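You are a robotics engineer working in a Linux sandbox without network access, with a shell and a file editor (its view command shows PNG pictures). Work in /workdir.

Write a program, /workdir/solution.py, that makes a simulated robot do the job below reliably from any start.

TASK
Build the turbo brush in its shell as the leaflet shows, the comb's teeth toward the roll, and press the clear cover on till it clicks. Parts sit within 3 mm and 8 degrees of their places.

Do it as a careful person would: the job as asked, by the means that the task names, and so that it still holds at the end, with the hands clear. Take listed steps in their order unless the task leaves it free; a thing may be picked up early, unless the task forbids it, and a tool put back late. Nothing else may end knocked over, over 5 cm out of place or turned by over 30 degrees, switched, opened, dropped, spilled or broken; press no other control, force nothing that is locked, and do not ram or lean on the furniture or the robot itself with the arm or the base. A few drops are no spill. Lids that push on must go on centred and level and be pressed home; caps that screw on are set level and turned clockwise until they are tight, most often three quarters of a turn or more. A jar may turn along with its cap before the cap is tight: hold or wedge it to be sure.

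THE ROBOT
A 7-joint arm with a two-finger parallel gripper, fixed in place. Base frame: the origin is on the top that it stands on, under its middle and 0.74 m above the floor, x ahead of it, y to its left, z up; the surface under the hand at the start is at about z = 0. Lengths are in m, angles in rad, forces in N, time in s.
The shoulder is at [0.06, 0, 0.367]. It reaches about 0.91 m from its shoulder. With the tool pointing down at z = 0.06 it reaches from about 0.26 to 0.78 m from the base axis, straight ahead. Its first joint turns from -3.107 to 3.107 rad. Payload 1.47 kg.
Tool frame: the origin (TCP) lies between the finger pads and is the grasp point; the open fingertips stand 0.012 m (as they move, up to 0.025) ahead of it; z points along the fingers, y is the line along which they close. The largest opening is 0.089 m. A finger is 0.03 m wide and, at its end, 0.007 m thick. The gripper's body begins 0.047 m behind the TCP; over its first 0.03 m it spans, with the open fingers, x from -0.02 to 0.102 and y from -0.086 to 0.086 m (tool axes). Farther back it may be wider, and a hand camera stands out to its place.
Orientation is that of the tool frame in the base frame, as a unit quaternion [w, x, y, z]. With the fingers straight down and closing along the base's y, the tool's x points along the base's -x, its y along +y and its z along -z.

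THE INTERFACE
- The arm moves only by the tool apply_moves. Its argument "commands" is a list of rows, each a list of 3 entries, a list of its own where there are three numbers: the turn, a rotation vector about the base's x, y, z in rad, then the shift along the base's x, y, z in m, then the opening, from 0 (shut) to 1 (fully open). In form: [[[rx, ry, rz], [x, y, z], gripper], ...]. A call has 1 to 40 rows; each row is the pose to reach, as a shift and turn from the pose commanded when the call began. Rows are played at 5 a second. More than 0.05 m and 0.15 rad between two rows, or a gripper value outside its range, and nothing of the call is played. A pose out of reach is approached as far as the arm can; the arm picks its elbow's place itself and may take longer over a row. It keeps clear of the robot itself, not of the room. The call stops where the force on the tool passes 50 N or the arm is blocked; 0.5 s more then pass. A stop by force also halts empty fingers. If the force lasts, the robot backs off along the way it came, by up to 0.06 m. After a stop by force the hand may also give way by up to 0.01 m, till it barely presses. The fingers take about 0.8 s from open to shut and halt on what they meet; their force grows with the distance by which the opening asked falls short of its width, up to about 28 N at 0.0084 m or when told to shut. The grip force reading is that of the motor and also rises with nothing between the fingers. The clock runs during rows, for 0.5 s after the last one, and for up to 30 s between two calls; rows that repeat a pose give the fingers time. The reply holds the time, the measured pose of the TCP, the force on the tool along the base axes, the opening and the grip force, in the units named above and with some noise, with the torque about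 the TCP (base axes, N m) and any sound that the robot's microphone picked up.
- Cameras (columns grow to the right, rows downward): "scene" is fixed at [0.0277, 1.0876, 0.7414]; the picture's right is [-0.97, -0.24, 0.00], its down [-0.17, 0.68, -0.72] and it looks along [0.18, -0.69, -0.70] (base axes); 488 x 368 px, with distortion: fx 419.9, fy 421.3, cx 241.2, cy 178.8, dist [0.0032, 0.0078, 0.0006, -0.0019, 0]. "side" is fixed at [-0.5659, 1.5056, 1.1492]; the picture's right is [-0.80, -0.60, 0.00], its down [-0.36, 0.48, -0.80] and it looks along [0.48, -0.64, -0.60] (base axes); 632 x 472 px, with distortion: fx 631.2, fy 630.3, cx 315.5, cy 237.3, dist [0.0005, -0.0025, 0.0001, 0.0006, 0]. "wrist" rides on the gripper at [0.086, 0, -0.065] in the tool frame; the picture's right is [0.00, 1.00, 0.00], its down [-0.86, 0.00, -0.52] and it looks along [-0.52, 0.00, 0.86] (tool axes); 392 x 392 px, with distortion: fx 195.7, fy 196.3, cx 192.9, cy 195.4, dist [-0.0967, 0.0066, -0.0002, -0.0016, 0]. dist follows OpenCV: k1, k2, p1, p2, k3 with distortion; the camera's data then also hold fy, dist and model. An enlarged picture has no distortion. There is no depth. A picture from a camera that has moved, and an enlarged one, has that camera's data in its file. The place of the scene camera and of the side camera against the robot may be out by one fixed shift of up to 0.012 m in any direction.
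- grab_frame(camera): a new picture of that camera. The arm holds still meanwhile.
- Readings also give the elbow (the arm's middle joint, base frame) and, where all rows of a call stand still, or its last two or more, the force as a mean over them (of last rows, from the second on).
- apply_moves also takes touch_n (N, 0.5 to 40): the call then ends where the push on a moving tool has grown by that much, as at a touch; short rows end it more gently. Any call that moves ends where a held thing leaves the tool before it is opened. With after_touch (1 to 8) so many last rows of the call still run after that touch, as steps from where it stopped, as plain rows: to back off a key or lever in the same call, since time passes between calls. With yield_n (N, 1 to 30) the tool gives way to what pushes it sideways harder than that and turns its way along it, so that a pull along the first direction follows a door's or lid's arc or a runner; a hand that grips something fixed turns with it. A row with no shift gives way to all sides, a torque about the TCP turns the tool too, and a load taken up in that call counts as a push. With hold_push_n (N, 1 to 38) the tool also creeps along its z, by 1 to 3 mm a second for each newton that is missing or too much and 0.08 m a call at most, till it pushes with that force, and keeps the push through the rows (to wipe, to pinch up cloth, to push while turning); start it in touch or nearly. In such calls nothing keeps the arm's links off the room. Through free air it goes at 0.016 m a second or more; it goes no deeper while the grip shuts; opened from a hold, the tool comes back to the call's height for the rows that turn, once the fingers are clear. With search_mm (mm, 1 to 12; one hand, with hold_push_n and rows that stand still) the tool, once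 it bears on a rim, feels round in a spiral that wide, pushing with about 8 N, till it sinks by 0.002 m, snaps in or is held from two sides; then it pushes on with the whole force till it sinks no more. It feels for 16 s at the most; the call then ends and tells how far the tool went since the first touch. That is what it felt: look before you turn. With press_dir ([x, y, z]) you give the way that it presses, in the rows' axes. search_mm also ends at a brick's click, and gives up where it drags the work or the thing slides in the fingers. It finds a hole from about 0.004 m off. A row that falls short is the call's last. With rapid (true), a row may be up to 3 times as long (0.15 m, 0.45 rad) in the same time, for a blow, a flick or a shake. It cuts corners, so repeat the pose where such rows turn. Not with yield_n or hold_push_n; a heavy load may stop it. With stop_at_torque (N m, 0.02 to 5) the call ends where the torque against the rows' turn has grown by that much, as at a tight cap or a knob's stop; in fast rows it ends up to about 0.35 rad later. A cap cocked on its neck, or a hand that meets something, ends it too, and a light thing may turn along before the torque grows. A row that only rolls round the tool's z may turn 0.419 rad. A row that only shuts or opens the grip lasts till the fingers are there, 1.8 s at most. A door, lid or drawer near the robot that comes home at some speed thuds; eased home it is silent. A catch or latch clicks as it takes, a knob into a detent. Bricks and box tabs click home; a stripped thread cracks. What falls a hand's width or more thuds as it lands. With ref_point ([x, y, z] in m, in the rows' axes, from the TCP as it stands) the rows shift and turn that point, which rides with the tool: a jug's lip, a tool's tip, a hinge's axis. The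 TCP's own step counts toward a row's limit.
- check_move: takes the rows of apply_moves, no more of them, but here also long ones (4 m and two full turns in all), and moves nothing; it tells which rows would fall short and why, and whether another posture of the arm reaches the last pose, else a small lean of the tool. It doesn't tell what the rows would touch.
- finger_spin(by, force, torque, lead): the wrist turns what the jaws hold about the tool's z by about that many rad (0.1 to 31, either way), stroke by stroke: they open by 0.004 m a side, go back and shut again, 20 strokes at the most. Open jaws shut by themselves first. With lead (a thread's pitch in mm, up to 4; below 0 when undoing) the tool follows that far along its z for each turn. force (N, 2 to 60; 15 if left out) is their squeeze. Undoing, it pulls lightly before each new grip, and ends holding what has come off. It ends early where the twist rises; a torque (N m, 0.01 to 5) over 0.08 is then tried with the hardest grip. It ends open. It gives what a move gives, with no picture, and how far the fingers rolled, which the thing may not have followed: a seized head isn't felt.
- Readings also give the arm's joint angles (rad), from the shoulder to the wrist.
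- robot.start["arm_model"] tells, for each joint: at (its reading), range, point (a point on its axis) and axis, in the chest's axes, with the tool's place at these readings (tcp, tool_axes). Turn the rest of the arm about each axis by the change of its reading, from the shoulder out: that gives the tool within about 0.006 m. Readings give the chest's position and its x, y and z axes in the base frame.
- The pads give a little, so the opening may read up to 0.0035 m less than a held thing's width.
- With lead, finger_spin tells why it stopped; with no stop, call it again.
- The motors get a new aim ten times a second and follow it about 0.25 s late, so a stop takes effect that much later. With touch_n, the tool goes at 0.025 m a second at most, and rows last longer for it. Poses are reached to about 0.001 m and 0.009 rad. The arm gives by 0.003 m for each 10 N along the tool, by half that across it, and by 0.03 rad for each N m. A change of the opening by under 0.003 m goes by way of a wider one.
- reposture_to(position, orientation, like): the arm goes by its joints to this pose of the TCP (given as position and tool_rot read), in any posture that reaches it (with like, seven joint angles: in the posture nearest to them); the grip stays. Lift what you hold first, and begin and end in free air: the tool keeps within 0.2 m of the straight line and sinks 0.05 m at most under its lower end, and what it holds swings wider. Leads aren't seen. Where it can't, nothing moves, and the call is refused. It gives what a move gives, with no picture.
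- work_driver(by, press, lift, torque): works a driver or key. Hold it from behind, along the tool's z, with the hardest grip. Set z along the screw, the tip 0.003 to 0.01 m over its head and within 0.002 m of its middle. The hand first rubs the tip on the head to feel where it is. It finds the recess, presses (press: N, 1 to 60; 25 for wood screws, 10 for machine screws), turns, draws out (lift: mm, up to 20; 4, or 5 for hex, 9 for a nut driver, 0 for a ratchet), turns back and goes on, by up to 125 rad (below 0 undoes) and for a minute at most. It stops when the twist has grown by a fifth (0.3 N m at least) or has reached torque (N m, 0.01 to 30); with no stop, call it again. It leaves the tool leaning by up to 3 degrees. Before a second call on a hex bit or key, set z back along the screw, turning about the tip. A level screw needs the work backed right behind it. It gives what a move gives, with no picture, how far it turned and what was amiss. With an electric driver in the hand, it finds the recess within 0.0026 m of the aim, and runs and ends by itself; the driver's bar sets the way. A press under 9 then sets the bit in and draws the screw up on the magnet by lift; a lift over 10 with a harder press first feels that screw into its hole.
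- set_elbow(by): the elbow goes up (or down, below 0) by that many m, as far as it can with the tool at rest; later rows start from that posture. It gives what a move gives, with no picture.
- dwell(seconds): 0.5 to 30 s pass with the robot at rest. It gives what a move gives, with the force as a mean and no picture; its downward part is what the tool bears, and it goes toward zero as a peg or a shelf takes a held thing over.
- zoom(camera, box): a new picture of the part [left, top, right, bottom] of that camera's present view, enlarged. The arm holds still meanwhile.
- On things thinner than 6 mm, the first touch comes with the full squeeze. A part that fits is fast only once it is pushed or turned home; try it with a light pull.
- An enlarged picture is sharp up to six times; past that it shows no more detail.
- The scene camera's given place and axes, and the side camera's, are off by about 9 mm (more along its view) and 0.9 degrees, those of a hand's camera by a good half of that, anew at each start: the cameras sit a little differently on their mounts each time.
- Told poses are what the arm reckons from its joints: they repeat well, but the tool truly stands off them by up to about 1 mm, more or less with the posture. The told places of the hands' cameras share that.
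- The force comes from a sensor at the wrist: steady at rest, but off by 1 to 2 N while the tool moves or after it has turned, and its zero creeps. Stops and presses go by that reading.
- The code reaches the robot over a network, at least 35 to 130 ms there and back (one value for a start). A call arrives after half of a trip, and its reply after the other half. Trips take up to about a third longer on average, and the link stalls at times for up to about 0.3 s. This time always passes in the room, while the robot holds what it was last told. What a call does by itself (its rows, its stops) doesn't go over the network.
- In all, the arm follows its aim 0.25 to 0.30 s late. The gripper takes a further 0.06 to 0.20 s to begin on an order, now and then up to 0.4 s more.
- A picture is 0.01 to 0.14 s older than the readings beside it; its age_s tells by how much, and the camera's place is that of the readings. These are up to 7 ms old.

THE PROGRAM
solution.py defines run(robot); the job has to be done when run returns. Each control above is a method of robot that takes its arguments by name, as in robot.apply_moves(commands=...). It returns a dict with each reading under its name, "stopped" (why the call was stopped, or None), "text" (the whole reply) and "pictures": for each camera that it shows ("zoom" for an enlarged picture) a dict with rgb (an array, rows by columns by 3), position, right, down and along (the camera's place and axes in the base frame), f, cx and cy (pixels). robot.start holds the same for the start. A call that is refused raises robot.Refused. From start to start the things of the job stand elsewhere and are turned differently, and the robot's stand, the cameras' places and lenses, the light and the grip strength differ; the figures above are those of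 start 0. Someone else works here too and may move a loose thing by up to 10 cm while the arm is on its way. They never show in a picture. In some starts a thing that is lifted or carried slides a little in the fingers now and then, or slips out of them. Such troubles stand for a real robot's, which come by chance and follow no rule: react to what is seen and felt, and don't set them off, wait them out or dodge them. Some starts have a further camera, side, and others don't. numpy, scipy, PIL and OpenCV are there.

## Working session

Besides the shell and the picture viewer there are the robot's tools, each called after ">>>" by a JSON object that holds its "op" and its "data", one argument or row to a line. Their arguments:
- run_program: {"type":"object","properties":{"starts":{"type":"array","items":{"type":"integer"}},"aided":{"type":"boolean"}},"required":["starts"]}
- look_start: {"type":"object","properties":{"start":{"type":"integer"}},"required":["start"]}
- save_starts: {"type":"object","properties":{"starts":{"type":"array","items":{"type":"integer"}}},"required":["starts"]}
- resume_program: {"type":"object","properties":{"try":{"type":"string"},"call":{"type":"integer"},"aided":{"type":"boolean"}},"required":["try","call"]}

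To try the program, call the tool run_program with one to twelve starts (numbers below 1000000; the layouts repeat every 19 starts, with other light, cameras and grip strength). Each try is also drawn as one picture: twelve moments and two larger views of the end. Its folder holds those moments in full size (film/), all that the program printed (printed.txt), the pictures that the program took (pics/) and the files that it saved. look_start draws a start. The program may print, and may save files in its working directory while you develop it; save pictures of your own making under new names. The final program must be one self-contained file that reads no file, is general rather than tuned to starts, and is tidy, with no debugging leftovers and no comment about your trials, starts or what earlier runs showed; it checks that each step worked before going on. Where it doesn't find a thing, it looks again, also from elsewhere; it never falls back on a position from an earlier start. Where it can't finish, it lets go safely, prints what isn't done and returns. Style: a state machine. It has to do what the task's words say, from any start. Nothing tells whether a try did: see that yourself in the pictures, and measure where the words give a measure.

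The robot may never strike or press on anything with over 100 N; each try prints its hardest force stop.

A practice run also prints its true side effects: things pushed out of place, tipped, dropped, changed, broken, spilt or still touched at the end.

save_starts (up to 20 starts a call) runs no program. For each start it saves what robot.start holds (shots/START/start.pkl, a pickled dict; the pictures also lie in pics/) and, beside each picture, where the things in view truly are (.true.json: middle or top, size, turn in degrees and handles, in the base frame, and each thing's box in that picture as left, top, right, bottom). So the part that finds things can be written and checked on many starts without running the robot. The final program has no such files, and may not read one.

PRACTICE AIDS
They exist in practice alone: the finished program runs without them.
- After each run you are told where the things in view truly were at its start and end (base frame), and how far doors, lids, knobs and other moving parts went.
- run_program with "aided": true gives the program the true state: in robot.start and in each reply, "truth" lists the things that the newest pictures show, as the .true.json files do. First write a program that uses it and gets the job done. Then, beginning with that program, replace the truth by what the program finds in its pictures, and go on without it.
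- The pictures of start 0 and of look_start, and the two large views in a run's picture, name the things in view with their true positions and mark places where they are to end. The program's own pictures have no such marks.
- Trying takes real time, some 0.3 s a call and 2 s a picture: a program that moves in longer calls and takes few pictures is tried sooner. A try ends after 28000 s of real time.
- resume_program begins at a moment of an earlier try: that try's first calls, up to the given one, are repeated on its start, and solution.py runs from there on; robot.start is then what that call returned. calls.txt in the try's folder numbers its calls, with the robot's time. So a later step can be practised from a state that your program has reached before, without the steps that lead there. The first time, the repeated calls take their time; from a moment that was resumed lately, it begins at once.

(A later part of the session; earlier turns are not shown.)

```bash
cd /workdir/dev; cat src/40_arm* src/50_plan*
```

```text
# ---------------------------------------------------------------------------------------------
# The arm
# ---------------------------------------------------------------------------------------------

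FULL_GAP = 89.0
POINTING_DOWN = turn('y', 180)


class Setback(Exception):
    """A step did not go as planned."""


class Arm:
    """Kinematics, moves and pictures."""

    def __init__(self, robot):
        self.robot = robot
        model, chest = robot.start['arm_model'], np.array(robot.start['chest position'])
        self.rest, self.axes = np.array(model['at']), unit(np.array(model['axis']))
        self.low, self.high = np.array(model['range']).T
        self.pivots = 1000 * (np.array(model['point']) + chest)
        self.rest_tool = shift(*1000 * (np.array(model['tcp']) + chest))
        self.rest_tool[:3, :3] = Rotation.from_matrix(np.array(model['tool_axes']).T).as_matrix()
        self.reading = robot.dwell(seconds=1.0)
        self.lens = robot.grab_frame(camera='wrist')['pictures']['wrist']
        self.mount = inverse(self.tool) @ told_camera(self.lens)
        self.optics = Optics()
        self.aim, self.opening, self.heard = self.tool, FULL_GAP, ''

    @property
    def tool(self):
        w, x, y, z = self.reading['tool_rot']
        pose = shift(*1000 * np.array(self.reading['position']))
        pose[:3, :3] = Rotation.from_quat([x, y, z, w]).as_matrix()
        return pose

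    @property
    def joints(self):
        return np.array(self.reading['joint angles'])

    @property
    def gap(self):
        return 1000 * self.reading['finger_gap']

    def forward(self, joints):
        """The tool's pose, and a point and the direction of each joint's axis."""
        turns = Rotation.from_rotvec(self.axes * (joints - self.rest)[:, None]).as_matrix()
        links = np.tile(np.eye(4), (7, 1, 1))
        links[:, :3, :3], links[:, :3, 3] = turns, self.pivots - np.einsum('nij,nj->ni', turns, self.pivots)
        links = np.array(list(itertools.accumulate(links, np.matmul)))
        pivots = np.einsum('nij,nj->ni', links[:, :3, :3], self.pivots) + links[:, :3, 3]
        return links[-1] @ self.rest_tool, pivots, np.einsum('nij,nj->ni', links[:, :3, :3], self.axes)

    def forearm(self, joints):
        """Points along the middle of the forearm."""
        return np.linspace(*self.forward(joints)[1][[3, 5]], 6)

    def slack(self, joints):
        """How far the joints are from their limits, in rad."""
        return min((joints - self.low).min(), (self.high - joints).min())

    def solve(self, pose, seed=None):
        """Joint angles that reach the pose with room to spare, or None."""
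        wrist = carry(pose, (0, 0, -270)) - self.pivots[1]
        if np.linalg.norm(wrist) > 725:
            return None
        if seed is not None:
            return self._converge(pose, seed, seed[2])
        bearing = np.arctan2(wrist[1], wrist[0])
        side, found = np.copysign(1, (turn('z', -np.degrees(bearing)) @ pose)[1, 2]), []
        for shoulder, roll, pitch in (0.3, 0, 0.9), (0.3, 1.3, 0.9), (1.0, -1.3, -1.0), (0.3, 2.6, 0.9):
            guess = np.array([bearing, shoulder, 0, 2.0, side * roll, pitch, 0])
            spin = self.forward(guess)[0][:3, :3].T @ pose[:3, :3]
            guess[6] = np.arctan2(spin[1, 0] - spin[0, 1], spin[0, 0] + spin[1, 1])
            joints = self._converge(pose, guess, 0.0, wrap=True)
            if joints is not None and abs(joints[2]) < 0.5 and joints[1] < 1.7:
                found.append(joints)
                if abs(joints[6]) < 2.8 or abs(joints[4]) < 0.8:
                    break
        return max(found, key=self.slack, default=None)

    def _converge(self, pose, joints, swivel, wrap=False):
        joints, last = joints.copy(), np.inf
        for count in range(40):
            tool, pivots, axes = self.forward(joints)
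            miss = np.r_[pose[:3, 3] - tool[:3, 3], 300 * Rotation.from_matrix(pose[:3, :3] @ tool[:3, :3].T).as_rotvec()]
            size = np.linalg.norm(miss)
            if size < 0.5:
                return joints
            if count > 6 and size > 0.97 * last:
                return None
            last = size
            rates = np.vstack([np.cross(axes, tool[:3, 3] - pivots).T, 300 * axes.T, [0, 0, 6, 0, 0, 0, 0]])
            step = np.linalg.solve(rates.T @ rates + (2 + size) * np.eye(7), rates.T @ np.r_[miss, 6 * (swivel - joints[2])])
            joints += step * min(1, 0.5 / np.abs(step).max())
            if wrap and count < 6:
                joints[6] = (joints[6] + np.pi) % (2 * np.pi) - np.pi
            joints = np.clip(joints, self.low + 0.04, self.high - 0.04)
        return None

    def _note(self, reading):
        self.reading = reading
        self.heard += ' '.join(line for line in reading['text'].splitlines() if line.startswith('heard'))

    def swing(self, pose, joints):
        """A long move by the joints, through free air."""
        x, y, z, w = Rotation.from_matrix(pose[:3, :3]).as_quat().tolist()
        try:
            self._note(self.robot.reposture_to(position=(pose[:3, 3] / 1000).tolist(), orientation=[w, x, y, z], like=joints.tolist()))
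        except self.robot.Refused as refusal:
            raise Setback(f'the arm cannot get there ({refusal})') from None
        self.aim = pose
        if self.reading['stopped'] or np.linalg.norm(self.tool[:3, 3] - pose[:3, 3]) > 5:
            self.aim = self.tool
            raise Setback('the arm was stopped on its way')

    def rows(self, poses, pace):
        """Rows that lead along straight lines through the poses, at pace mm a row."""
        rows, last = [], self.aim
        for pose in poses:
            step = untwist(inverse(last) @ pose)
            count = int(np.ceil(max(np.linalg.norm(step[:3]) / pace, np.linalg.norm(step[3:]) / min(0.12, pace / 60), 1e-3)))
            for part in np.arange(1, count + 1) / count:
                between = last @ twist(part * step)
                spin = Rotation.from_matrix(between[:3, :3] @ self.aim[:3, :3].T).as_rotvec()
                rows.append([spin.tolist(), ((between[:3, 3] - self.aim[:3, 3]) / 1000).tolist(), self.opening / FULL_GAP])
            last = pose
        return rows

    def move(self, *poses, pace=20.0, **guards):
        """Moves along straight lines; tells whether something stopped the move."""
        rows = self.rows(poses, pace)
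        while len(rows) > 39:
            pace *= 1.3
            rows = self.rows(poses, pace)
        self._note(self.robot.apply_moves(commands=rows + rows[-1:], **guards))
        stopped = bool(self.reading['stopped'])
        self.aim = poses[-1].copy()
        if stopped or guards.get('hold_push_n') or np.linalg.norm(self.tool[:3, 3] - self.aim[:3, 3]) > 4:
            self.aim[:3, 3] = self.tool[:3, 3]
        if np.linalg.norm(untwist(inverse(self.aim) @ self.tool)[3:]) > 0.02:
            self.aim = self.tool
        return stopped

    def glide(self, pose, pace=10.0, force=5.0, short=3.0):
        """A straight move that should meet nothing, and may end only so many mm short."""
        self.move(pose, pace=pace, touch_n=force)
        if np.linalg.norm(self.tool[:3, 3] - pose[:3, 3]) > short:
            raise Setback(f'the hand fell short ({self.reading["stopped"] or "out of reach"})')

    def push(self, force, **search):
        """Presses straight down with that force."""
        self.move(*[self.aim] * 10, hold_push_n=force, press_dir=[0, 0, -1], **search)

    def set_gap(self, opening):
        self.opening = float(np.clip(opening, 0, FULL_GAP))
        self._note(self.robot.apply_moves(commands=[[[0, 0, 0], [0, 0, 0], self.opening / FULL_GAP]] * 2))

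    def wait(self):
        self._note(self.robot.dwell(seconds=0.5))

    def pixels(self, points):
        """Where the hand camera's plain picture shows the points."""
        local = carry(inverse(self.tool @ self.mount @ self.optics.error), points)
        flat = np.clip(local[:, :2] / np.maximum(local[:, 2:], 1), -1.3, 1.3)
        square = (flat ** 2).sum(1, keepdims=True)
        flat = flat * (1 + self.lens['dist'][0] * square + self.lens['dist'][1] * square ** 2)
        return flat * [self.lens['f'], self.lens['fy']] + [self.lens['cx'], self.lens['cy']]

    def _zoom(self, middle, side):
        size = self.lens['rgb'].shape[0]
        side = int(np.clip(side, size / 6, size))
        left, top = (int(corner) for corner in np.clip(np.array(middle) - side / 2, 0, size - side))
        return self.robot.zoom(camera='wrist', box=[left, top, left + side, top + side])['pictures']['zoom']

    def _view(self, picture):
        hand = Body(hand_model(round(self.gap)), np.eye(4), held=True)
        return View(picture, self.optics, told_camera(picture) @ inverse(self.mount), hand)

    def picture_of(self, points, margin=1.1):
        """An enlarged picture of the hand camera that just holds the points."""
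        self.wait()
        pixels = np.clip(self.pixels(points), 0, self.lens['rgb'].shape[0])
        return self._view(self._zoom((pixels.min(0) + pixels.max(0)) / 2, margin * np.ptp(pixels, axis=0).max()))

    def panorama(self):
        """All that the hand camera sees beyond the fingers, in more detail than one picture holds."""
        self.wait()
        size = self.lens['rgb'].shape[0]
        return self._view(stitch([self._zoom((u * size, v * size), 0.358 * size) for v in (0.179, 0.472) for u in (0.179, 0.5, 0.821)]))


# ---------------------------------------------------------------------------------------------
# The parts, and the ways to grip and move them
# ---------------------------------------------------------------------------------------------

CARRY_HEIGHT = 85.0
STEEPEST_LEAN = 64.0

Grip = collections.namedtuple('Grip', 'pose width cost')
Grip.__doc__ = "The tool's pose in a part's frame, the part's width there, and how poor a hold that is."
Stance = collections.namedtuple('Stance', 'cost place tool opening empty loaded')
Stance.__doc__ = "How the hand stands at a part: both poses, the opening, and the ways in with an empty and a loaded hand."
Way = collections.namedtuple('Way', 'hover joints near')
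Way.__doc__ = "The tool's pose and the joint angles at carrying height, and the pose from which the last stretch begins."
Move = collections.namedtuple('Move', 'cost grip pick site')


def grips(point, closing, width, depth, leans=range(-50, 51, 10), cost=0.0):
    """Grips that close along a part's axis on a point of it, best with the fingertips depth beyond it."""
    base = shift(*point) @ turn('z', 90 * (closing == 'x'))
    return [Grip(base @ turn('y', 180 + lean) @ turn('z', flip) @ shift(aside, 0, deep - finger_reach(width)), width,
                 cost + (aside / 13) ** 2 + 1.5 * abs(1 - deep / depth))
            for lean, flip, aside, deep in itertools.product(leans, (0, 180), (0, 6, -6, 11, -11, 13.5, -13.5), (2.5, 4, 5, 7, 10))
            if deep < 1.5 * depth]


def on_table(model, pose):
    """The pose, moved so that the model touches the table with its middle over the origin."""
    x, y, _ = carry(pose, model.centre)
    return shift(-x, -y, -carry(pose, model.corners)[:, 2].min()) @ pose


class Part:
    """A part of the brush and, once it has been seen, its body.

    seat is its pose in the shell's frame; it is let go as much as release above it. rests are the
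    ways in which it may lie about; the first few, as many as steady, will do to put it down."""

    def __init__(self, name, model, seat, rests, steady, holds, release=0.0):
        self.name, self.model, self.seat, self.rests, self.release = name, model, seat, rests, release
        self.stable = [on_table(model, rest) for rest in rests[:steady]]
        self.grips = holds
        self.body, self.seated = None, False


def make_parts():
    """The parts in the leaflet's order."""
    def tilts(*angles):
        return [turn('y', angle) for angle in angles]

    around = range(-180, 180, 15)
    block = [grip for closing, width, cost in (('x', 8, 0.0), ('y', 16, 0.3)) for height in (21.5, 17, 10, 4)
             for grip in grips((0, 0, height), closing, width, 5, around, cost)]
    block_rests = tilts(0, 90) + [turn('x', 90), turn('x', 180)]
    return [
        Part('first bearing block', BLOCK, shift(-67.3, -46, 13), block_rests, 3, block),
        Part('second bearing block', BLOCK, shift(67.3, -46, 13), block_rests, 3, block),
        Part('comb', COMB, shift(0, -69, 13), [np.eye(4), turn('x', 90), turn('x', -80)], 0,
             [grip for x in (0, -18, 18, -32, 32) for grip in grips((x, 0, 26.7), 'y', 3, 4, cost=abs(x) / 25)]),
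        Part('brush roll', ROLL, shift(0, -46, 28), tilts(0), 1,
             [grip for x in (0, -25, 30) for grip in grips((x, 0, 0), 'y', 32, 7, cost=abs(x) / 25)], release=7.5),
        Part('gear', GEAR, shift(-56.25, -16, 35.7), tilts(0, 30, 56, 90), 1,
             grips((0, 0, 14), 'x', 8, 5, [0]) + grips((0, 0, 0), 'y', 37.6, 7, cost=1.0)),
        Part('turbine', TURBINE, shift(-16.35, 11, 35.7), tilts(0, -17, 60, -60), 1, grips((16.3, 0, 0), 'y', 42.9, 7)),
        Part('hose neck', NECK, shift(0, 72.6, 35.5) @ turn('z', 90), tilts(2.8, 90, -90), 1,
             grips((0, 0, 0), 'y', 35, 7) + grips((0, 0, 13), 'x', 66, 5, [0], cost=1.5)),
        Part('cover', COVER, shift(0, -14, 21), tilts(0), 1,
             grips((0, -4, 52), 'x', 13.6, 5) + grips((0, -3.4, 52), 'y', 41, 5, cost=1.0))]


def is_clear(points, bodies, margin):
    return all(body.distance(points).min() > margin for body in bodies)


def hand_points(tool, gap):
    hand = hand_model(round(gap))
    return carry(tool, np.vstack([hand.corners, thinned(hand.cloud, 300)]))


def lean_cost(cosines):
    """What it costs to lean the tool so far from straight down."""
    leans = np.degrees(np.arccos(np.clip(cosines, -1, 1)))
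    return np.where(leans < STEEPEST_LEAN, (leans / 40) ** 2, np.inf)


class Site:
    """A pose of a part among the other things, where the hand may take it or leave it."""

    def __init__(self, arm, part, pose, small, large):
        self.arm, self.part, self.pose, self.small, self.large = arm, part, pose, small, large
        middle = carry(pose, part.model.centre)
        self.beside = [body for body in small if body.distance(middle[None])[0] < part.model.radius + 30]
        cloud = np.vstack([carry(body.pose, body.model.cloud) for body in small])
        away = np.linalg.norm(cloud - middle, axis=1) - part.model.radius
        self.cloud = np.vstack([cloud[away < 30], cloud[(away >= 30) & (away < 200)][::7]])
        self.own = thinned(part.model.cloud, 1000)
        self.places = pose @ part.model.alike
        self.downs = -self.places[:, 2, :3]
        self.least_costs = lean_cost((np.array([grip.pose[:3, 2] for grip in part.grips]) @ self.downs.T).max(1))
        self.stances, self.out_of_reach = {}, set()

    def clearance(self, tool, gap):
        """How near the hand comes to the table and the small things, up to 5 mm."""
        hand = hand_model(round(gap))
        corners = carry(tool, hand.corners)
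        least = min([5.0, corners[:, 2].min()] + [body.distance(corners[hand.corners[:, 2] > 0]).min() for body in self.beside])
        if least < 0:
            return least
        near = carry(inverse(tool), self.cloud[self.cloud @ tool[:3, 2] < tool[:3, 3] @ tool[:3, 2] + finger_reach(gap) + 5])
        back = np.maximum(-near[:, 2], 0)
        near = near[(np.abs(near[:, 1]) < gap / 2 + 20 + back) & (np.abs(near[:, 0]) < np.where(back < 40, 21, 110))]
        return hand.distance(near).min(initial=least)

    def stance(self, grip, margin=0.4):
        """The best stance for this grip that clears everything by the margin, or None."""
        key = grip.pose.tobytes(), margin
        if key not in self.stances:
            costs, best = lean_cost(self.downs @ grip.pose[:3, 2]), None
            for index in np.argsort(costs):
                bound = best.cost - 0.05 if best else np.inf
                if costs[index] < bound:
                    best = self._try(grip, self.places[index], costs[index], bound, margin) or best
            self.stances[key] = best
        return self.stances[key]

    def _try(self, grip, place, cost, bound, margin):
        tool = place @ grip.pose
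        posture = (np.round(tool[:3, :3], 2) + 0).tobytes(), (np.round(tool[:3, 3] / 20) + 0).tobytes()
        if posture in self.out_of_reach:
            return None
        shut = self.clearance(tool, grip.width)
        if shut < margin or hand_model(round(grip.width + 2)).distance(carry(inverse(grip.pose), self.own)).min() < margin - 0.4:
            return None
        rooms = {play: min(shut, self.clearance(tool, grip.width + 2 * play)) for play in (5.5, 3.5, 2)}
        play = max(rooms, key=lambda play: min(play, 1.5 * rooms[play]) + play / 100)
        opening = grip.width + 2 * play
        room = min(rooms[play], *(self.clearance(shift(z=up) @ tool, grip.width) for up in (6, 14)),
                   self.clearance(tool @ shift(z=-12), opening))
        cost += 0.5 * max(0, 3 - room) + 0.1 * (5.5 - play)
        if room < margin or cost >= bound or not is_clear(hand_points(tool, opening), self.large, 5):
            return None
        joints = self.arm.solve(tool)
        if joints is None or not is_clear(self.arm.forearm(joints), self.large, 45):
            self.out_of_reach.add(posture)
            return None
        empty = self._way(tool @ shift(z=-30), joints, opening, np.empty((0, 3)))
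        loaded = empty and self._way(shift(z=25) @ tool, joints, grip.width, carry(inverse(grip.pose), thinned(self.own, 150)))
        if not loaded:
            return None
        cost += 2 * max(0, 0.35 - min(self.arm.slack(angles) for angles in (joints, empty.joints, loaded.joints)))
        return Stance(cost, place, tool, opening, empty, loaded) if cost < bound else None

    def _way(self, near, joints, gap, load):
        """A free way from carrying height to a pose near the part: straight down, or else along the fingers."""
        points = np.vstack([hand_points(np.eye(4), gap), load])
        rise = max(CARRY_HEIGHT - carry(near, points)[:, 2].min(), 15)
        for back in np.array([0, 0, 1.0]), near[:3, 2] / near[2, 2]:
            poses = [shift(*part * rise * back) @ near for part in (0, 0.2, 0.5, 1)]
            if all(is_clear(carry(pose, points), self.large, 5) and self.clearance(pose, gap) > 0.4
                   and (not len(load) or pose is poses[0] or is_clear(carry(pose, load), self.beside, 1)) for pose in poses):
                there = self.arm.solve(poses[-1], joints)
                if there is not None:
                    return Way(poses[-1], there, near)
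        return None


def best_move(start, end, bound=np.inf, shunned=()):
    """A cheap way under bound to take a part from one site to another in one grip, or None."""
    part, best = start.part, None
    least = np.array([grip.cost for grip in part.grips]) + start.least_costs + end.least_costs
    for index in np.argsort(least):
        grip = part.grips[index]
        if least[index] >= bound:
            break
        pick = start.stance(grip)
        if pick and least[index] + pick.cost - start.least_costs[index] < bound and not any(
                np.abs(untwist(inverse(tool) @ pick.tool) / (12, 12, 2, 0.1, 0.1, 0.1)).max() < 1 for tool in shunned):
            place = end.stance(grip)
            if place and grip.cost + pick.cost + place.cost < bound:
                best = Move(grip.cost + pick.cost + place.cost, grip, pick, end)
                bound = 0.9 * best.cost - 0.1
    return best


def next_move(start, goal, stops, shunned):
    """The move straight to the goal, or else to a stop on the table from which a better grip gets there.

    If two moves won't do, it is a move that leaves the part in the open and as upright as can be."""
    best = best_move(start, goal, shunned=shunned)
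    if best and best.cost < 7:
        return best
    bound, firsts = best.cost - 1 if best else np.inf, []
    for stop in stops:
        first = best_move(start, stop, bound, shunned)
        second = first and best_move(stop, goal, bound - first.cost)
        if second:
            best, bound = first, 0.8 * (first.cost + second.cost)
        firsts += [first] * bool(first)
    return best or min(firsts, key=lambda move: move.cost - 10 * move.site.pose[2, 2], default=None)
```

```bash
cd /workdir/dev; cat src/60_scene* src/70_job*
```

```text
# ---------------------------------------------------------------------------------------------
# The table: what stands on it, where to look from, and how to get there
# ---------------------------------------------------------------------------------------------

TRAVEL_HEIGHT = 70.0
SIGHT = 20.0  # the hand camera sees past the fingers at this angle to them
CONVINCING = 0.45


class Scene:
    def __init__(self, arm):
        self.arm, self.parts = arm, make_parts()
        self.large = [Body(STAND, np.eye(4))]
        self.shell, self.boards, self.panoramas = None, [], []

    def small(self, but=None):
        """The bodies that lie on the table."""
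        bodies = [self.shell, *self.boards] + [part.body for part in self.parts if part is not but]
        return [body for body in bodies if body and not body.held]

    def others(self, but=None):
        return self.small(but) + self.large[:1]

    def site(self, part, pose):
        return Site(self.arm, part, pose, self.small(part), self.large)

    def seat(self, part):
        return self.shell.pose @ part.seat

    def is_on_shell(self, body):
        return bool(np.all(np.abs(carry(inverse(self.shell.pose), body.middle)[:2]) < 95))

    def outline_of_hand(self):
        """Points of the hand and of what it holds, in the tool frame."""
        loads = [part.body.corners for part in self.parts if part.body and part.body.held]
        return np.vstack([hand_points(np.eye(4), self.arm.gap), *loads])

    def travel(self, pose, joints):
        """Swings the arm to the pose, high over the table and wide of the large things."""
        ends = [self.arm.joints, joints]
        for share in (0, 0.25, 0.5, 1):
            tucked = [angles + share * ([angles[0], -0.2, 0, 2.0, angles[4], 1.0 * np.sign(angles[5]), angles[6]] - angles)
                      for angles in ends]
            stages = [ends[0], *tucked[:2 * bool(share)], ends[1]]
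            if self._is_free(np.vstack([self._steps(*leg) for leg in zip(stages, stages[1:])])):
                stops = [stop for leg in zip(stages, stages[1:]) for stop in self._stops(*leg)]
                for stop in stops[:-1]:
                    self.arm.swing(self.arm.forward(stop)[0], stop)
                self.arm.swing(pose, joints)
                return
        raise Setback('there is no free way for the arm')

    @staticmethod
    def _steps(start, end):
        return np.linspace(start, end, int(np.abs(end - start).max() / 0.06) + 3)

    def _is_free(self, path):
        outline = self.outline_of_hand()
        points = np.array([carry(self.arm.forward(joints)[0], outline) for joints in path])
        forearm = np.array([self.arm.forearm(joints) for joints in path])
        heights = points[..., 2].min(1) - TRAVEL_HEIGHT
        rooms = [body.distance(cloud.reshape(-1, 3)).reshape(len(path), -1).min(1) - margin
                 for body in self.large for cloud, margin in ((points, 20), (forearm, 60))]
        return all(room.min() > min(0, room[0] - 1, room[-1] - 1) for room in [heights, *rooms])

    def _stops(self, start, end):
        """Cuts a swing into pieces that stay near their straight lines, as the robot demands."""
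        track = np.array([self.arm.forward(joints)[0][:3, 3] for joints in self._steps(start, end)])
        bulge = np.linalg.norm(track - np.linspace(track[0], track[-1], len(track)), axis=1).max()
        if bulge < 140 and track[:, 2].min() > track[[0, -1], 2].min() - 30:
            return [end]
        return self._stops(start, (start + end) / 2) + self._stops((start + end) / 2, end)

    def view_pose(self, target, distance, yaw, slant):
        """The tool's pose from which the camera looks at the target, slant degrees off straight down."""
        pose = turn('z', yaw) @ turn('y', SIGHT - slant) @ POINTING_DOWN
        pose[:3, 3] = target - carry(pose, self.arm.mount[:3, 3] + carry(turn('y', -SIGHT), (0, 0, distance)))
        return pose

    def look_at(self, target, distance, used, slant=25, yaws=range(0, 360, 30)):
        """Takes the camera to where it sees the target, if it can from another side than those used, and notes that side."""
        options = []
        for yaw, steeper, farther in itertools.product(yaws, (0, 17), (0, 70)):
            pose = self.view_pose(target, distance + farther, yaw, slant + steeper)
            eye, hand = carry(pose, self.arm.mount[:3, 3]), hand_points(pose, self.arm.gap)
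            sameness = sum(max(0, 100 - abs((yaw - other + 180) % 360 - 180)) for other in used)
            if hand[:, 2].min() > CARRY_HEIGHT and is_clear(hand, self.large, 25) and is_clear(np.linspace(eye, target, 30), self.large, 0):
                options.append((sameness / 15 + steeper / 10 + farther / 40, yaw, pose))
        reachable = []
        for cost, yaw, pose in sorted(options, key=lambda option: option[0]):
            joints = self.arm.solve(pose) if len(reachable) < 8 else None
            if joints is not None and is_clear(self.arm.forearm(joints), self.large, 60):
                effort = 0.4 * np.abs(joints - self.arm.joints).max() + 5 * max(0, 0.3 - self.arm.slack(joints))
                reachable.append((cost + effort, yaw, pose, joints))
        for _, yaw, pose, joints in sorted(reachable, key=lambda option: option[0]):
            with contextlib.suppress(Setback):
                self.travel(pose, joints)
                used.append(yaw)
                return True
        return False

    def pictures_of(self, points, distances):
        """Pictures of the points, from a new side at each of the distances."""
        views, used = [], []
        for distance in distances:
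            if self.look_at((points.min(0) + points.max(0)) / 2, distance, used):
                views.append(self.arm.picture_of(points))
        return views

    def find_large_things(self):
        """The leaflet leans behind the shell, before the wall."""
        guesses = [Body(LEAFLET, self.shell.pose @ shift(x, y)) for x in range(-80, 81, 4) for y in range(304, 337, 4)]
        leaflet = max(guesses, key=lambda guess: edge_support(guess, self.panoramas))
        refine([leaflet], self.panoramas, [], 8, ON_LEVEL)
        self.large[1:] = [leaflet, Body(WALL, self.shell.pose)]

    def find_small_things(self):
        """Searches the panoramas for the parts that aren't in place yet, and for the boards that they come on."""
        loose = [part for part in self.parts if not part.seated]
        self.boards = []
        for part in loose:
            part.body = None
        for part in sorted(loose, key=lambda part: ['green', 'orange', 'red', 'purple', 'grey', 'brass'].index(part.model.main_colour)):
            hiding = self.large[:2] + [other.body for other in self.parts if other.body]
            body, score = search(part.model, part.rests, self.panoramas, self.shell.middle, 520, hiding + [self.shell], hiding)
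            part.body = body if score > 0.25 else None
        first, second = self.parts[:2]
        if first in loose and second in loose and second.body and (not first.body or self.is_on_shell(second.body)):
            first.body, second.body = second.body, first.body
        for model in COMB_BOARD, AXLE_BOARD:
            known = self.large[:2] + self.small()
            body, score = search(model, [np.eye(4)], self.panoramas, self.shell.middle, 520, known, known, level=True)
            self.boards += [body] * (score > 0.35)

    def stops(self, part, as_held=None):
        """Sites for the part on a spot of bare table that the arm reaches well: at rest, or else just as it is held."""
        spots = carry(self.shell.pose, box(range(-400, 401, 10), range(-260, 221, 10), [0]))
        bare, seen = np.zeros(len(spots)), np.full(len(spots), 0.2)
        for view in self.panoramas:
            visible = view.sees(spots, self.large[:1])
            bare += visible * sample(view.colours['table'], view.project(spots[None])[0])[0] / 255
            seen += visible
        was_taken = KDTree(np.vstack([spots[bare / seen < 0.35], self.shell.middle])).query(spots)[0]
        room = np.min([was_taken] + [body.distance(spots + (0, 0, 5)) for body in self.small(part) + self.large[1:]], axis=0)
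        room -= 0.8 * part.model.radius
        awkward = np.abs(np.linalg.norm(spots[:, :2] - self.arm.pivots[1, :2], axis=1) - 530)
        best = np.argmax(np.minimum(room, 70) / 20 - 10 * (room < 10) - (awkward / 130) ** 2)
        outward = np.degrees(np.arctan2(*(spots[best] - self.arm.pivots[1])[1::-1]))
        rests = part.stable if as_held is None else part.stable + [on_table(part.model, as_held)]
        return [self.site(part, shift(*spots[best]) @ turn('z', outward + yaw) @ rest) for rest in rests for yaw in (45, 135, 225, 315)]


# ---------------------------------------------------------------------------------------------
# The job
# ---------------------------------------------------------------------------------------------

State = enum.Enum('State', 'FIND_SHELL CALIBRATE SURVEY LOOK PLAN PICK CARRY SET_DOWN PRESS LET_GO REVIEW RECOVER PARK DONE')
MOST_SETBACKS = 24
MOST_PICKS = 8
NUDGES = (0, 0.5, -0.5, 0, 1, -1, 1.6, -1.6)


class Job:
    """The state machine. Each state is a method that gives the next state, or raises a Setback."""

    def __init__(self, robot):
        self.arm = Arm(robot)
        self.scene = Scene(self.arm)
        self.cover = self.scene.parts[-1]
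        self.overview, self.sides_used = [], []
        self.move = self.stance = None
        self.to_seat = self.reviewed = self.clicked = False
        self.setbacks, self.tries, self.picks, self.shunned, self.nudges = 0, 0, collections.Counter(), [], []

    @property
    def part(self):
        """The part whose turn it is."""
        return next((part for part in self.scene.parts if not part.seated), None)

    def run(self):
        state = State.FIND_SHELL
        while state is not State.DONE:
            try:
                state = getattr(self, state.name.lower())()
            except Setback as setback:
                print(f'{state.name}: {setback}')
                self.setbacks += 1
                state = State.RECOVER if self.setbacks < MOST_SETBACKS + 8 else State.DONE
        missing = [part.name for part in self.scene.parts if not part.seated]
        print('Not in place: ' + ', '.join(missing) if missing else 'The brush is built and its cover is on.')

    def find_shell(self):
        arm, scene = self.arm, self.scene
        ahead = np.degrees(np.arctan2(arm.tool[1, 3], arm.tool[0, 3]))
        arm.move(shift(z=max(0, 370 - arm.tool[2, 3])) @ arm.tool)
        for bearing in sorted(range(-80, 81, 40), key=lambda bearing: abs(bearing - ahead)):
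            target = carry(turn('z', bearing), (450, 0, 0))
            if scene.look_at(target, 480, [], slant=20, yaws=(bearing - 25, bearing + 25)):
                self.overview = [arm.panorama()]
                arm.optics.table = table_colour(self.overview)
                shell, _ = search(SHELL_ON_BOARD, [np.eye(4)], self.overview, target, 450, scene.large, scene.large[:1], level=True)
                if shell and likeness(settle(Body(shell.model, shell.pose), self.overview, scene.large, reach=8), self.overview, scene.large) > 0.53:
                    scene.shell = shell
                    scene.large[1:] = [Body(LEAFLET, shell.pose @ shift(x, 315)) for x in (-60, 60)] + [Body(WALL, shell.pose)]
                    return State.CALIBRATE
        raise Setback('the shell is not to be seen')

    def calibrate(self):
        """Fits the shell's place and the hand camera's true place together, in pictures from all round."""
        scene, shell = self.scene, self.scene.shell
        views = scene.pictures_of(shell.corners, (330, 230, 330, 230, 230))
        for reach in (20, 8, 3):
            refine([shell], views + self.overview, scene.large[:1], reach, (8, 8, 0.02, 0.02, 0.02, 2), (4, 4, 10, 1, 1, 1))
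        if len(views) < 3 or edge_support(shell, views) < 0.5:
            scene.shell, self.arm.optics.error = None, np.eye(4)
            raise Setback('the pictures of the shell do not agree')
        return State.SURVEY

    def survey(self):
        scene = self.scene
        scene.panoramas, across = [], 20 + 100 * np.sin(len(self.sides_used) / 2)
        for x in (-240, -80, 80, 240):
            used = self.sides_used[-1:] + self.sides_used[-4:-3]
            if scene.look_at(carry(scene.shell.pose, (x, across, 0)), 450, used, slant=10):
                scene.panoramas.append(self.arm.panorama())
            self.sides_used += used[-1:]
        if len(scene.panoramas) < 2:
            raise Setback('the table cannot be seen')
        self.arm.optics.table = table_colour(scene.panoramas)
        if len(scene.large) > 3:
            scene.find_large_things()
        scene.find_small_things()
        return State.LOOK

    def look(self):
        """Finds the part's exact pose in close pictures from two sides."""
        scene, part = self.scene, self.part
        if part is self.cover and not self.reviewed:
            return State.REVIEW
        if not part.body:
            raise Setback(f'the {part.name} is not to be seen')
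        around = part.body.middle + box(*[(-12, 12)] * 3)
        views = scene.pictures_of(np.vstack([part.body.corners, around, 2 * around - part.body.middle]), (220, 220))
        expected, part.body = part.body, None
        others = scene.others()
        body = settle_any_way_round(expected, views, others)
        if likeness(body, views, others) < 0.6 and views:
            found, _ = search(part.model, part.rests, views, expected.middle, 50, others, [])
            body = max(filter(None, (body, found)), key=lambda option: evidence(option, views, others))
        if likeness(body, views, others) < CONVINCING:
            raise Setback(f'the {part.name} is not where it was')
        part.body = body
        beside = [other for other in scene.site(part, body.pose).beside if other is not scene.shell]
        refine(beside, views, [body, scene.shell], 2.5, (1, 1, 0.3, 0.2, 0.2, 1))
        if not self.is_in_place(part) or part is self.cover and not self.clicked:
            return State.PLAN
        part.seated, self.shunned = True, []
        return State.LOOK if self.part else State.PARK

    def is_in_place(self, part):
        distance, angle = part.model.apart(part.body.pose, self.scene.seat(part))
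        return distance < 2.0 and angle < 5

    def plan(self):
        scene, part = self.scene, self.part
        self.picks[part.name] += 1
        if self.picks[part.name] > MOST_PICKS:
            return State.PARK
        start, goal = scene.site(part, part.body.pose), scene.site(part, shift(z=part.release) @ scene.seat(part))
        stops = scene.stops(part)
        self.move = next_move(start, goal, stops, self.shunned) or next_move(start, goal, stops, [])
        if not self.move:
            part.body = None
            raise Setback(f'there is no way to grip the {part.name}')
        self.to_seat, self.tries = self.move.site is goal, 0
        return State.PICK

    def pick(self):
        arm, scene, part, stance = self.arm, self.scene, self.part, self.move.pick
        body, others = part.body, scene.others(part)
        self.shunned.append(stance.tool)
        grip = inverse(body.pose) @ stance.tool
        arm.set_gap(stance.opening)
        scene.travel(stance.empty.hover, stance.empty.joints)
        arm.glide(stance.empty.near)
        view = arm.picture_of(body.corners, 1.5)
        refine([body], [view], others, 1.5, (0.4, 0.4, 0.3, 0.5, 0.5, 0.5))
        if edge_support(body, [view], others) < 0.4:
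            part.body = None
            self.shunned.pop()
            raise Setback(f'the {part.name} has moved')
        target = arm.tool @ inverse(view.tool) @ body.pose @ grip
        arm.glide(target, pace=5, short=1.8)
        arm.set_gap(0)
        if not -2.2 < arm.gap - self.move.grip.width < 1.5:
            arm.set_gap(max(stance.opening, arm.gap + 4))
            raise Setback(f'the fingers did not close on the {part.name} as they should')
        self.shunned.pop()
        across, _, along = carry(inverse(arm.tool), target[:3, 3])
        part.body = Body(part.model, shift(across, 0, along) @ inverse(self.move.grip.pose), held=True)
        arm.glide(shift(z=25) @ target, pace=5, force=12)
        arm.glide(stance.loaded.hover, force=12)
        return State.CARRY

    def check_hold(self):
        if self.arm.gap < 1:
            raise Setback(f'the {self.part.name} has slipped out')

    def look_in_hand(self):
        """Finds how the part sits between the fingers now: it may have slid or turned along them."""
        arm, part, others = self.arm, self.part, self.scene.others()
        view = arm.picture_of(carry(arm.tool, part.body.corners), 1.3)
        self.check_hold()
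        before, best = part.body.pose, 0.0
        for slide, angle in [(0, 0), (2.5, 0), (5, 0)] + [(0, side * angle) for angle in (5, 11, 18, 27, 38) for side in (-1, 1)]:
            if best < 0.5 or abs(angle) < 10 and part.model is not COMB:
                trial = Body(part.model, shift(z=slide) @ PADS @ turn('y', angle) @ inverse(PADS) @ before, held=True)
                refine([trial], [view], others, 2.5, IN_HAND)
                score = edge_support(trial, [view], others)
                if score > best + 0.05:
                    part.body, best = trial, score
        if best < 0.35 and self.to_seat:
            raise Setback(f'the {part.name} sits strangely in the fingers')
        return view

    def stance_for_load(self):
        part = self.part
        grip = Grip(inverse(part.body.pose), self.move.grip.width, 0.0)
        stance = self.move.site.stance(grip) or self.move.site.stance(grip, -0.6)
        if not stance:
            raise Setback(f'the {part.name} cannot be set down there as it is held')
        return stance

    def carry(self):
        self.look_in_hand()
        self.stance = self.stance_for_load()
        self.scene.travel(self.stance.loaded.hover, self.stance.loaded.joints)
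        self.check_hold()
        self.arm.glide(shift(z=22) @ self.stance.tool)
        self.nudges = list(NUDGES)
        return State.SET_DOWN

    def set_down(self):
        """Lowers the part by what one picture shows of it and of the shell. Where it catches, it is tried a little aside."""
        arm, scene, part, place = self.arm, self.scene, self.part, self.stance.place
        view = self.look_in_hand()
        shell = Body(scene.shell.model, scene.shell.pose)
        if self.to_seat:
            refine([shell], [view], [part.body] + scene.small()[1:], 1.5, (0.7, 0.7, 0.4, 0.1, 0.1, 0.2))
        drift = arm.tool @ inverse(view.tool) @ shell.pose @ inverse(scene.shell.pose)
        held = arm.tool @ part.body.pose
        goal = drift @ part.model.nearest_alike(place, held) @ shift(self.nudges.pop(0)) @ inverse(part.body.pose)
        arm.heard = ''
        if self.to_seat and part.model is COMB:
            goal = self.feel_for_holder(goal)
        else:
            arm.glide(shift(z=19) @ goal, pace=3)
        arm.move(shift(z=0 if self.to_seat and part.release else -2) @ goal, pace=2, touch_n=3)
        self.check_hold()
        if not self.to_seat:
            return State.LET_GO
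        if part is self.cover and arm.tool[2, 3] - goal[2, 3] < 4:
            return State.PRESS
        if arm.tool[2, 3] - goal[2, 3] < 2:
            self.look_in_hand()
            distance, angle = part.model.apart(arm.tool @ part.body.pose, drift @ place)
            if distance < 2 and angle < 4:
                return State.LET_GO
        if not self.nudges:
            raise Setback(f'the {part.name} does not go in')
        arm.move(shift(z=22 + goal[2, 3] - arm.tool[2, 3]) @ arm.aim, pace=4)
        return State.SET_DOWN

    def feel_for_holder(self, goal):
        """The camera sees the held comb only edge-on. So one end dips into its holder and feels for the wall; that corrects the goal."""
        arm, held = self.arm, self.part.body.pose
        side = np.sign(held[0, 0])
        corner = goal @ held @ shift(49.8 * side)

        def dipped(outward, up, angle=6):
            return corner @ shift(side * outward, 0, up) @ turn('y', side * angle) @ inverse(corner) @ goal

        arm.glide(dipped(-2.5, 19), pace=3)
        if not arm.move(dipped(-2.5, 7), pace=2, touch_n=3) and arm.move(dipped(3.5, 7), pace=0.7, touch_n=2):
            outward = side * corner[:3, 0] @ (arm.tool - dipped(0, 7))[:3, 3]
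            goal = dipped(outward, 0, 0)
            arm.move(shift(z=6) @ goal, pace=1, touch_n=3)
        return goal

    def press(self):
        self.arm.push(25)
        self.clicked = 'snap' in self.arm.heard
        return State.LET_GO

    def let_go(self):
        arm, part, stance = self.arm, self.part, self.stance
        correction = arm.tool @ inverse(stance.tool)
        arm.set_gap(stance.opening)
        part.body = Body(part.model, shift(z=-part.release * self.to_seat) @ stance.place)
        arm.move(correction @ stance.empty.near, pace=5)
        arm.move(stance.empty.hover)
        return State.LOOK

    def review(self):
        """Makes sure that all the parts still sit in their places before the cover goes on."""
        scene = self.scene
        views = scene.pictures_of(carry(scene.shell.pose, SHELL.corners), (230, 230, 230))
        for part in scene.parts[:-1]:
            refine([part.body], views, scene.others(part), 2.5, (1, 1, 1, 3, 3, 3))
            part.seated = self.is_in_place(part) and likeness(part.body, views, scene.others(part)) > 0.3
        self.reviewed = self.part is self.cover
        return State.LOOK

    def recover(self):
        """Backs off. A held part gets two more tries and is then put aside; a lost one is searched for."""
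        arm, scene, part = self.arm, self.scene, self.part
        if not scene.shell:
            return State.FIND_SHELL if self.setbacks < 3 else State.PARK
        if part and part.body and part.body.held and arm.gap < 1:
            part.body = None
        holding = part and part.body and part.body.held
        self.back_off(along_fingers=not holding)
        if not holding:
            if not part or self.setbacks >= MOST_SETBACKS:
                return State.PARK
            return State.LOOK if part.body else State.SURVEY
        self.tries += 1
        if self.tries <= 2 and self.setbacks < MOST_SETBACKS:
            return State.CARRY
        grip = Grip(inverse(part.body.pose), self.move.grip.width, 0.0)
        stops = [stop for stop in scene.stops(part, arm.tool @ part.body.pose) if stop.stance(grip, -0.6)]
        if stops and self.to_seat:
            self.move, self.to_seat = self.move._replace(site=stops[0]), False
            return State.CARRY
        arm.move(shift(z=-arm.tool[2, 3]) @ arm.tool, pace=5, touch_n=3)
        arm.set_gap(arm.gap + 10)
        part.body = None
        return State.RECOVER

    def back_off(self, along_fingers):
        arm = self.arm
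        if along_fingers and carry(arm.tool, self.scene.outline_of_hand())[:, 2].min() < TRAVEL_HEIGHT:
            arm.move(arm.tool @ shift(z=-30), pace=5, touch_n=15)
        rise = CARRY_HEIGHT - carry(arm.tool, self.scene.outline_of_hand())[:, 2].min()
        if rise > 0:
            arm.move(shift(z=rise) @ arm.tool, pace=5, touch_n=15)

    def park(self):
        self.back_off(along_fingers=True)
        self.arm.move(self.arm.tool @ shift(z=-60), touch_n=15)
        return State.DONE


def run(robot):
    Job(robot).run()
```

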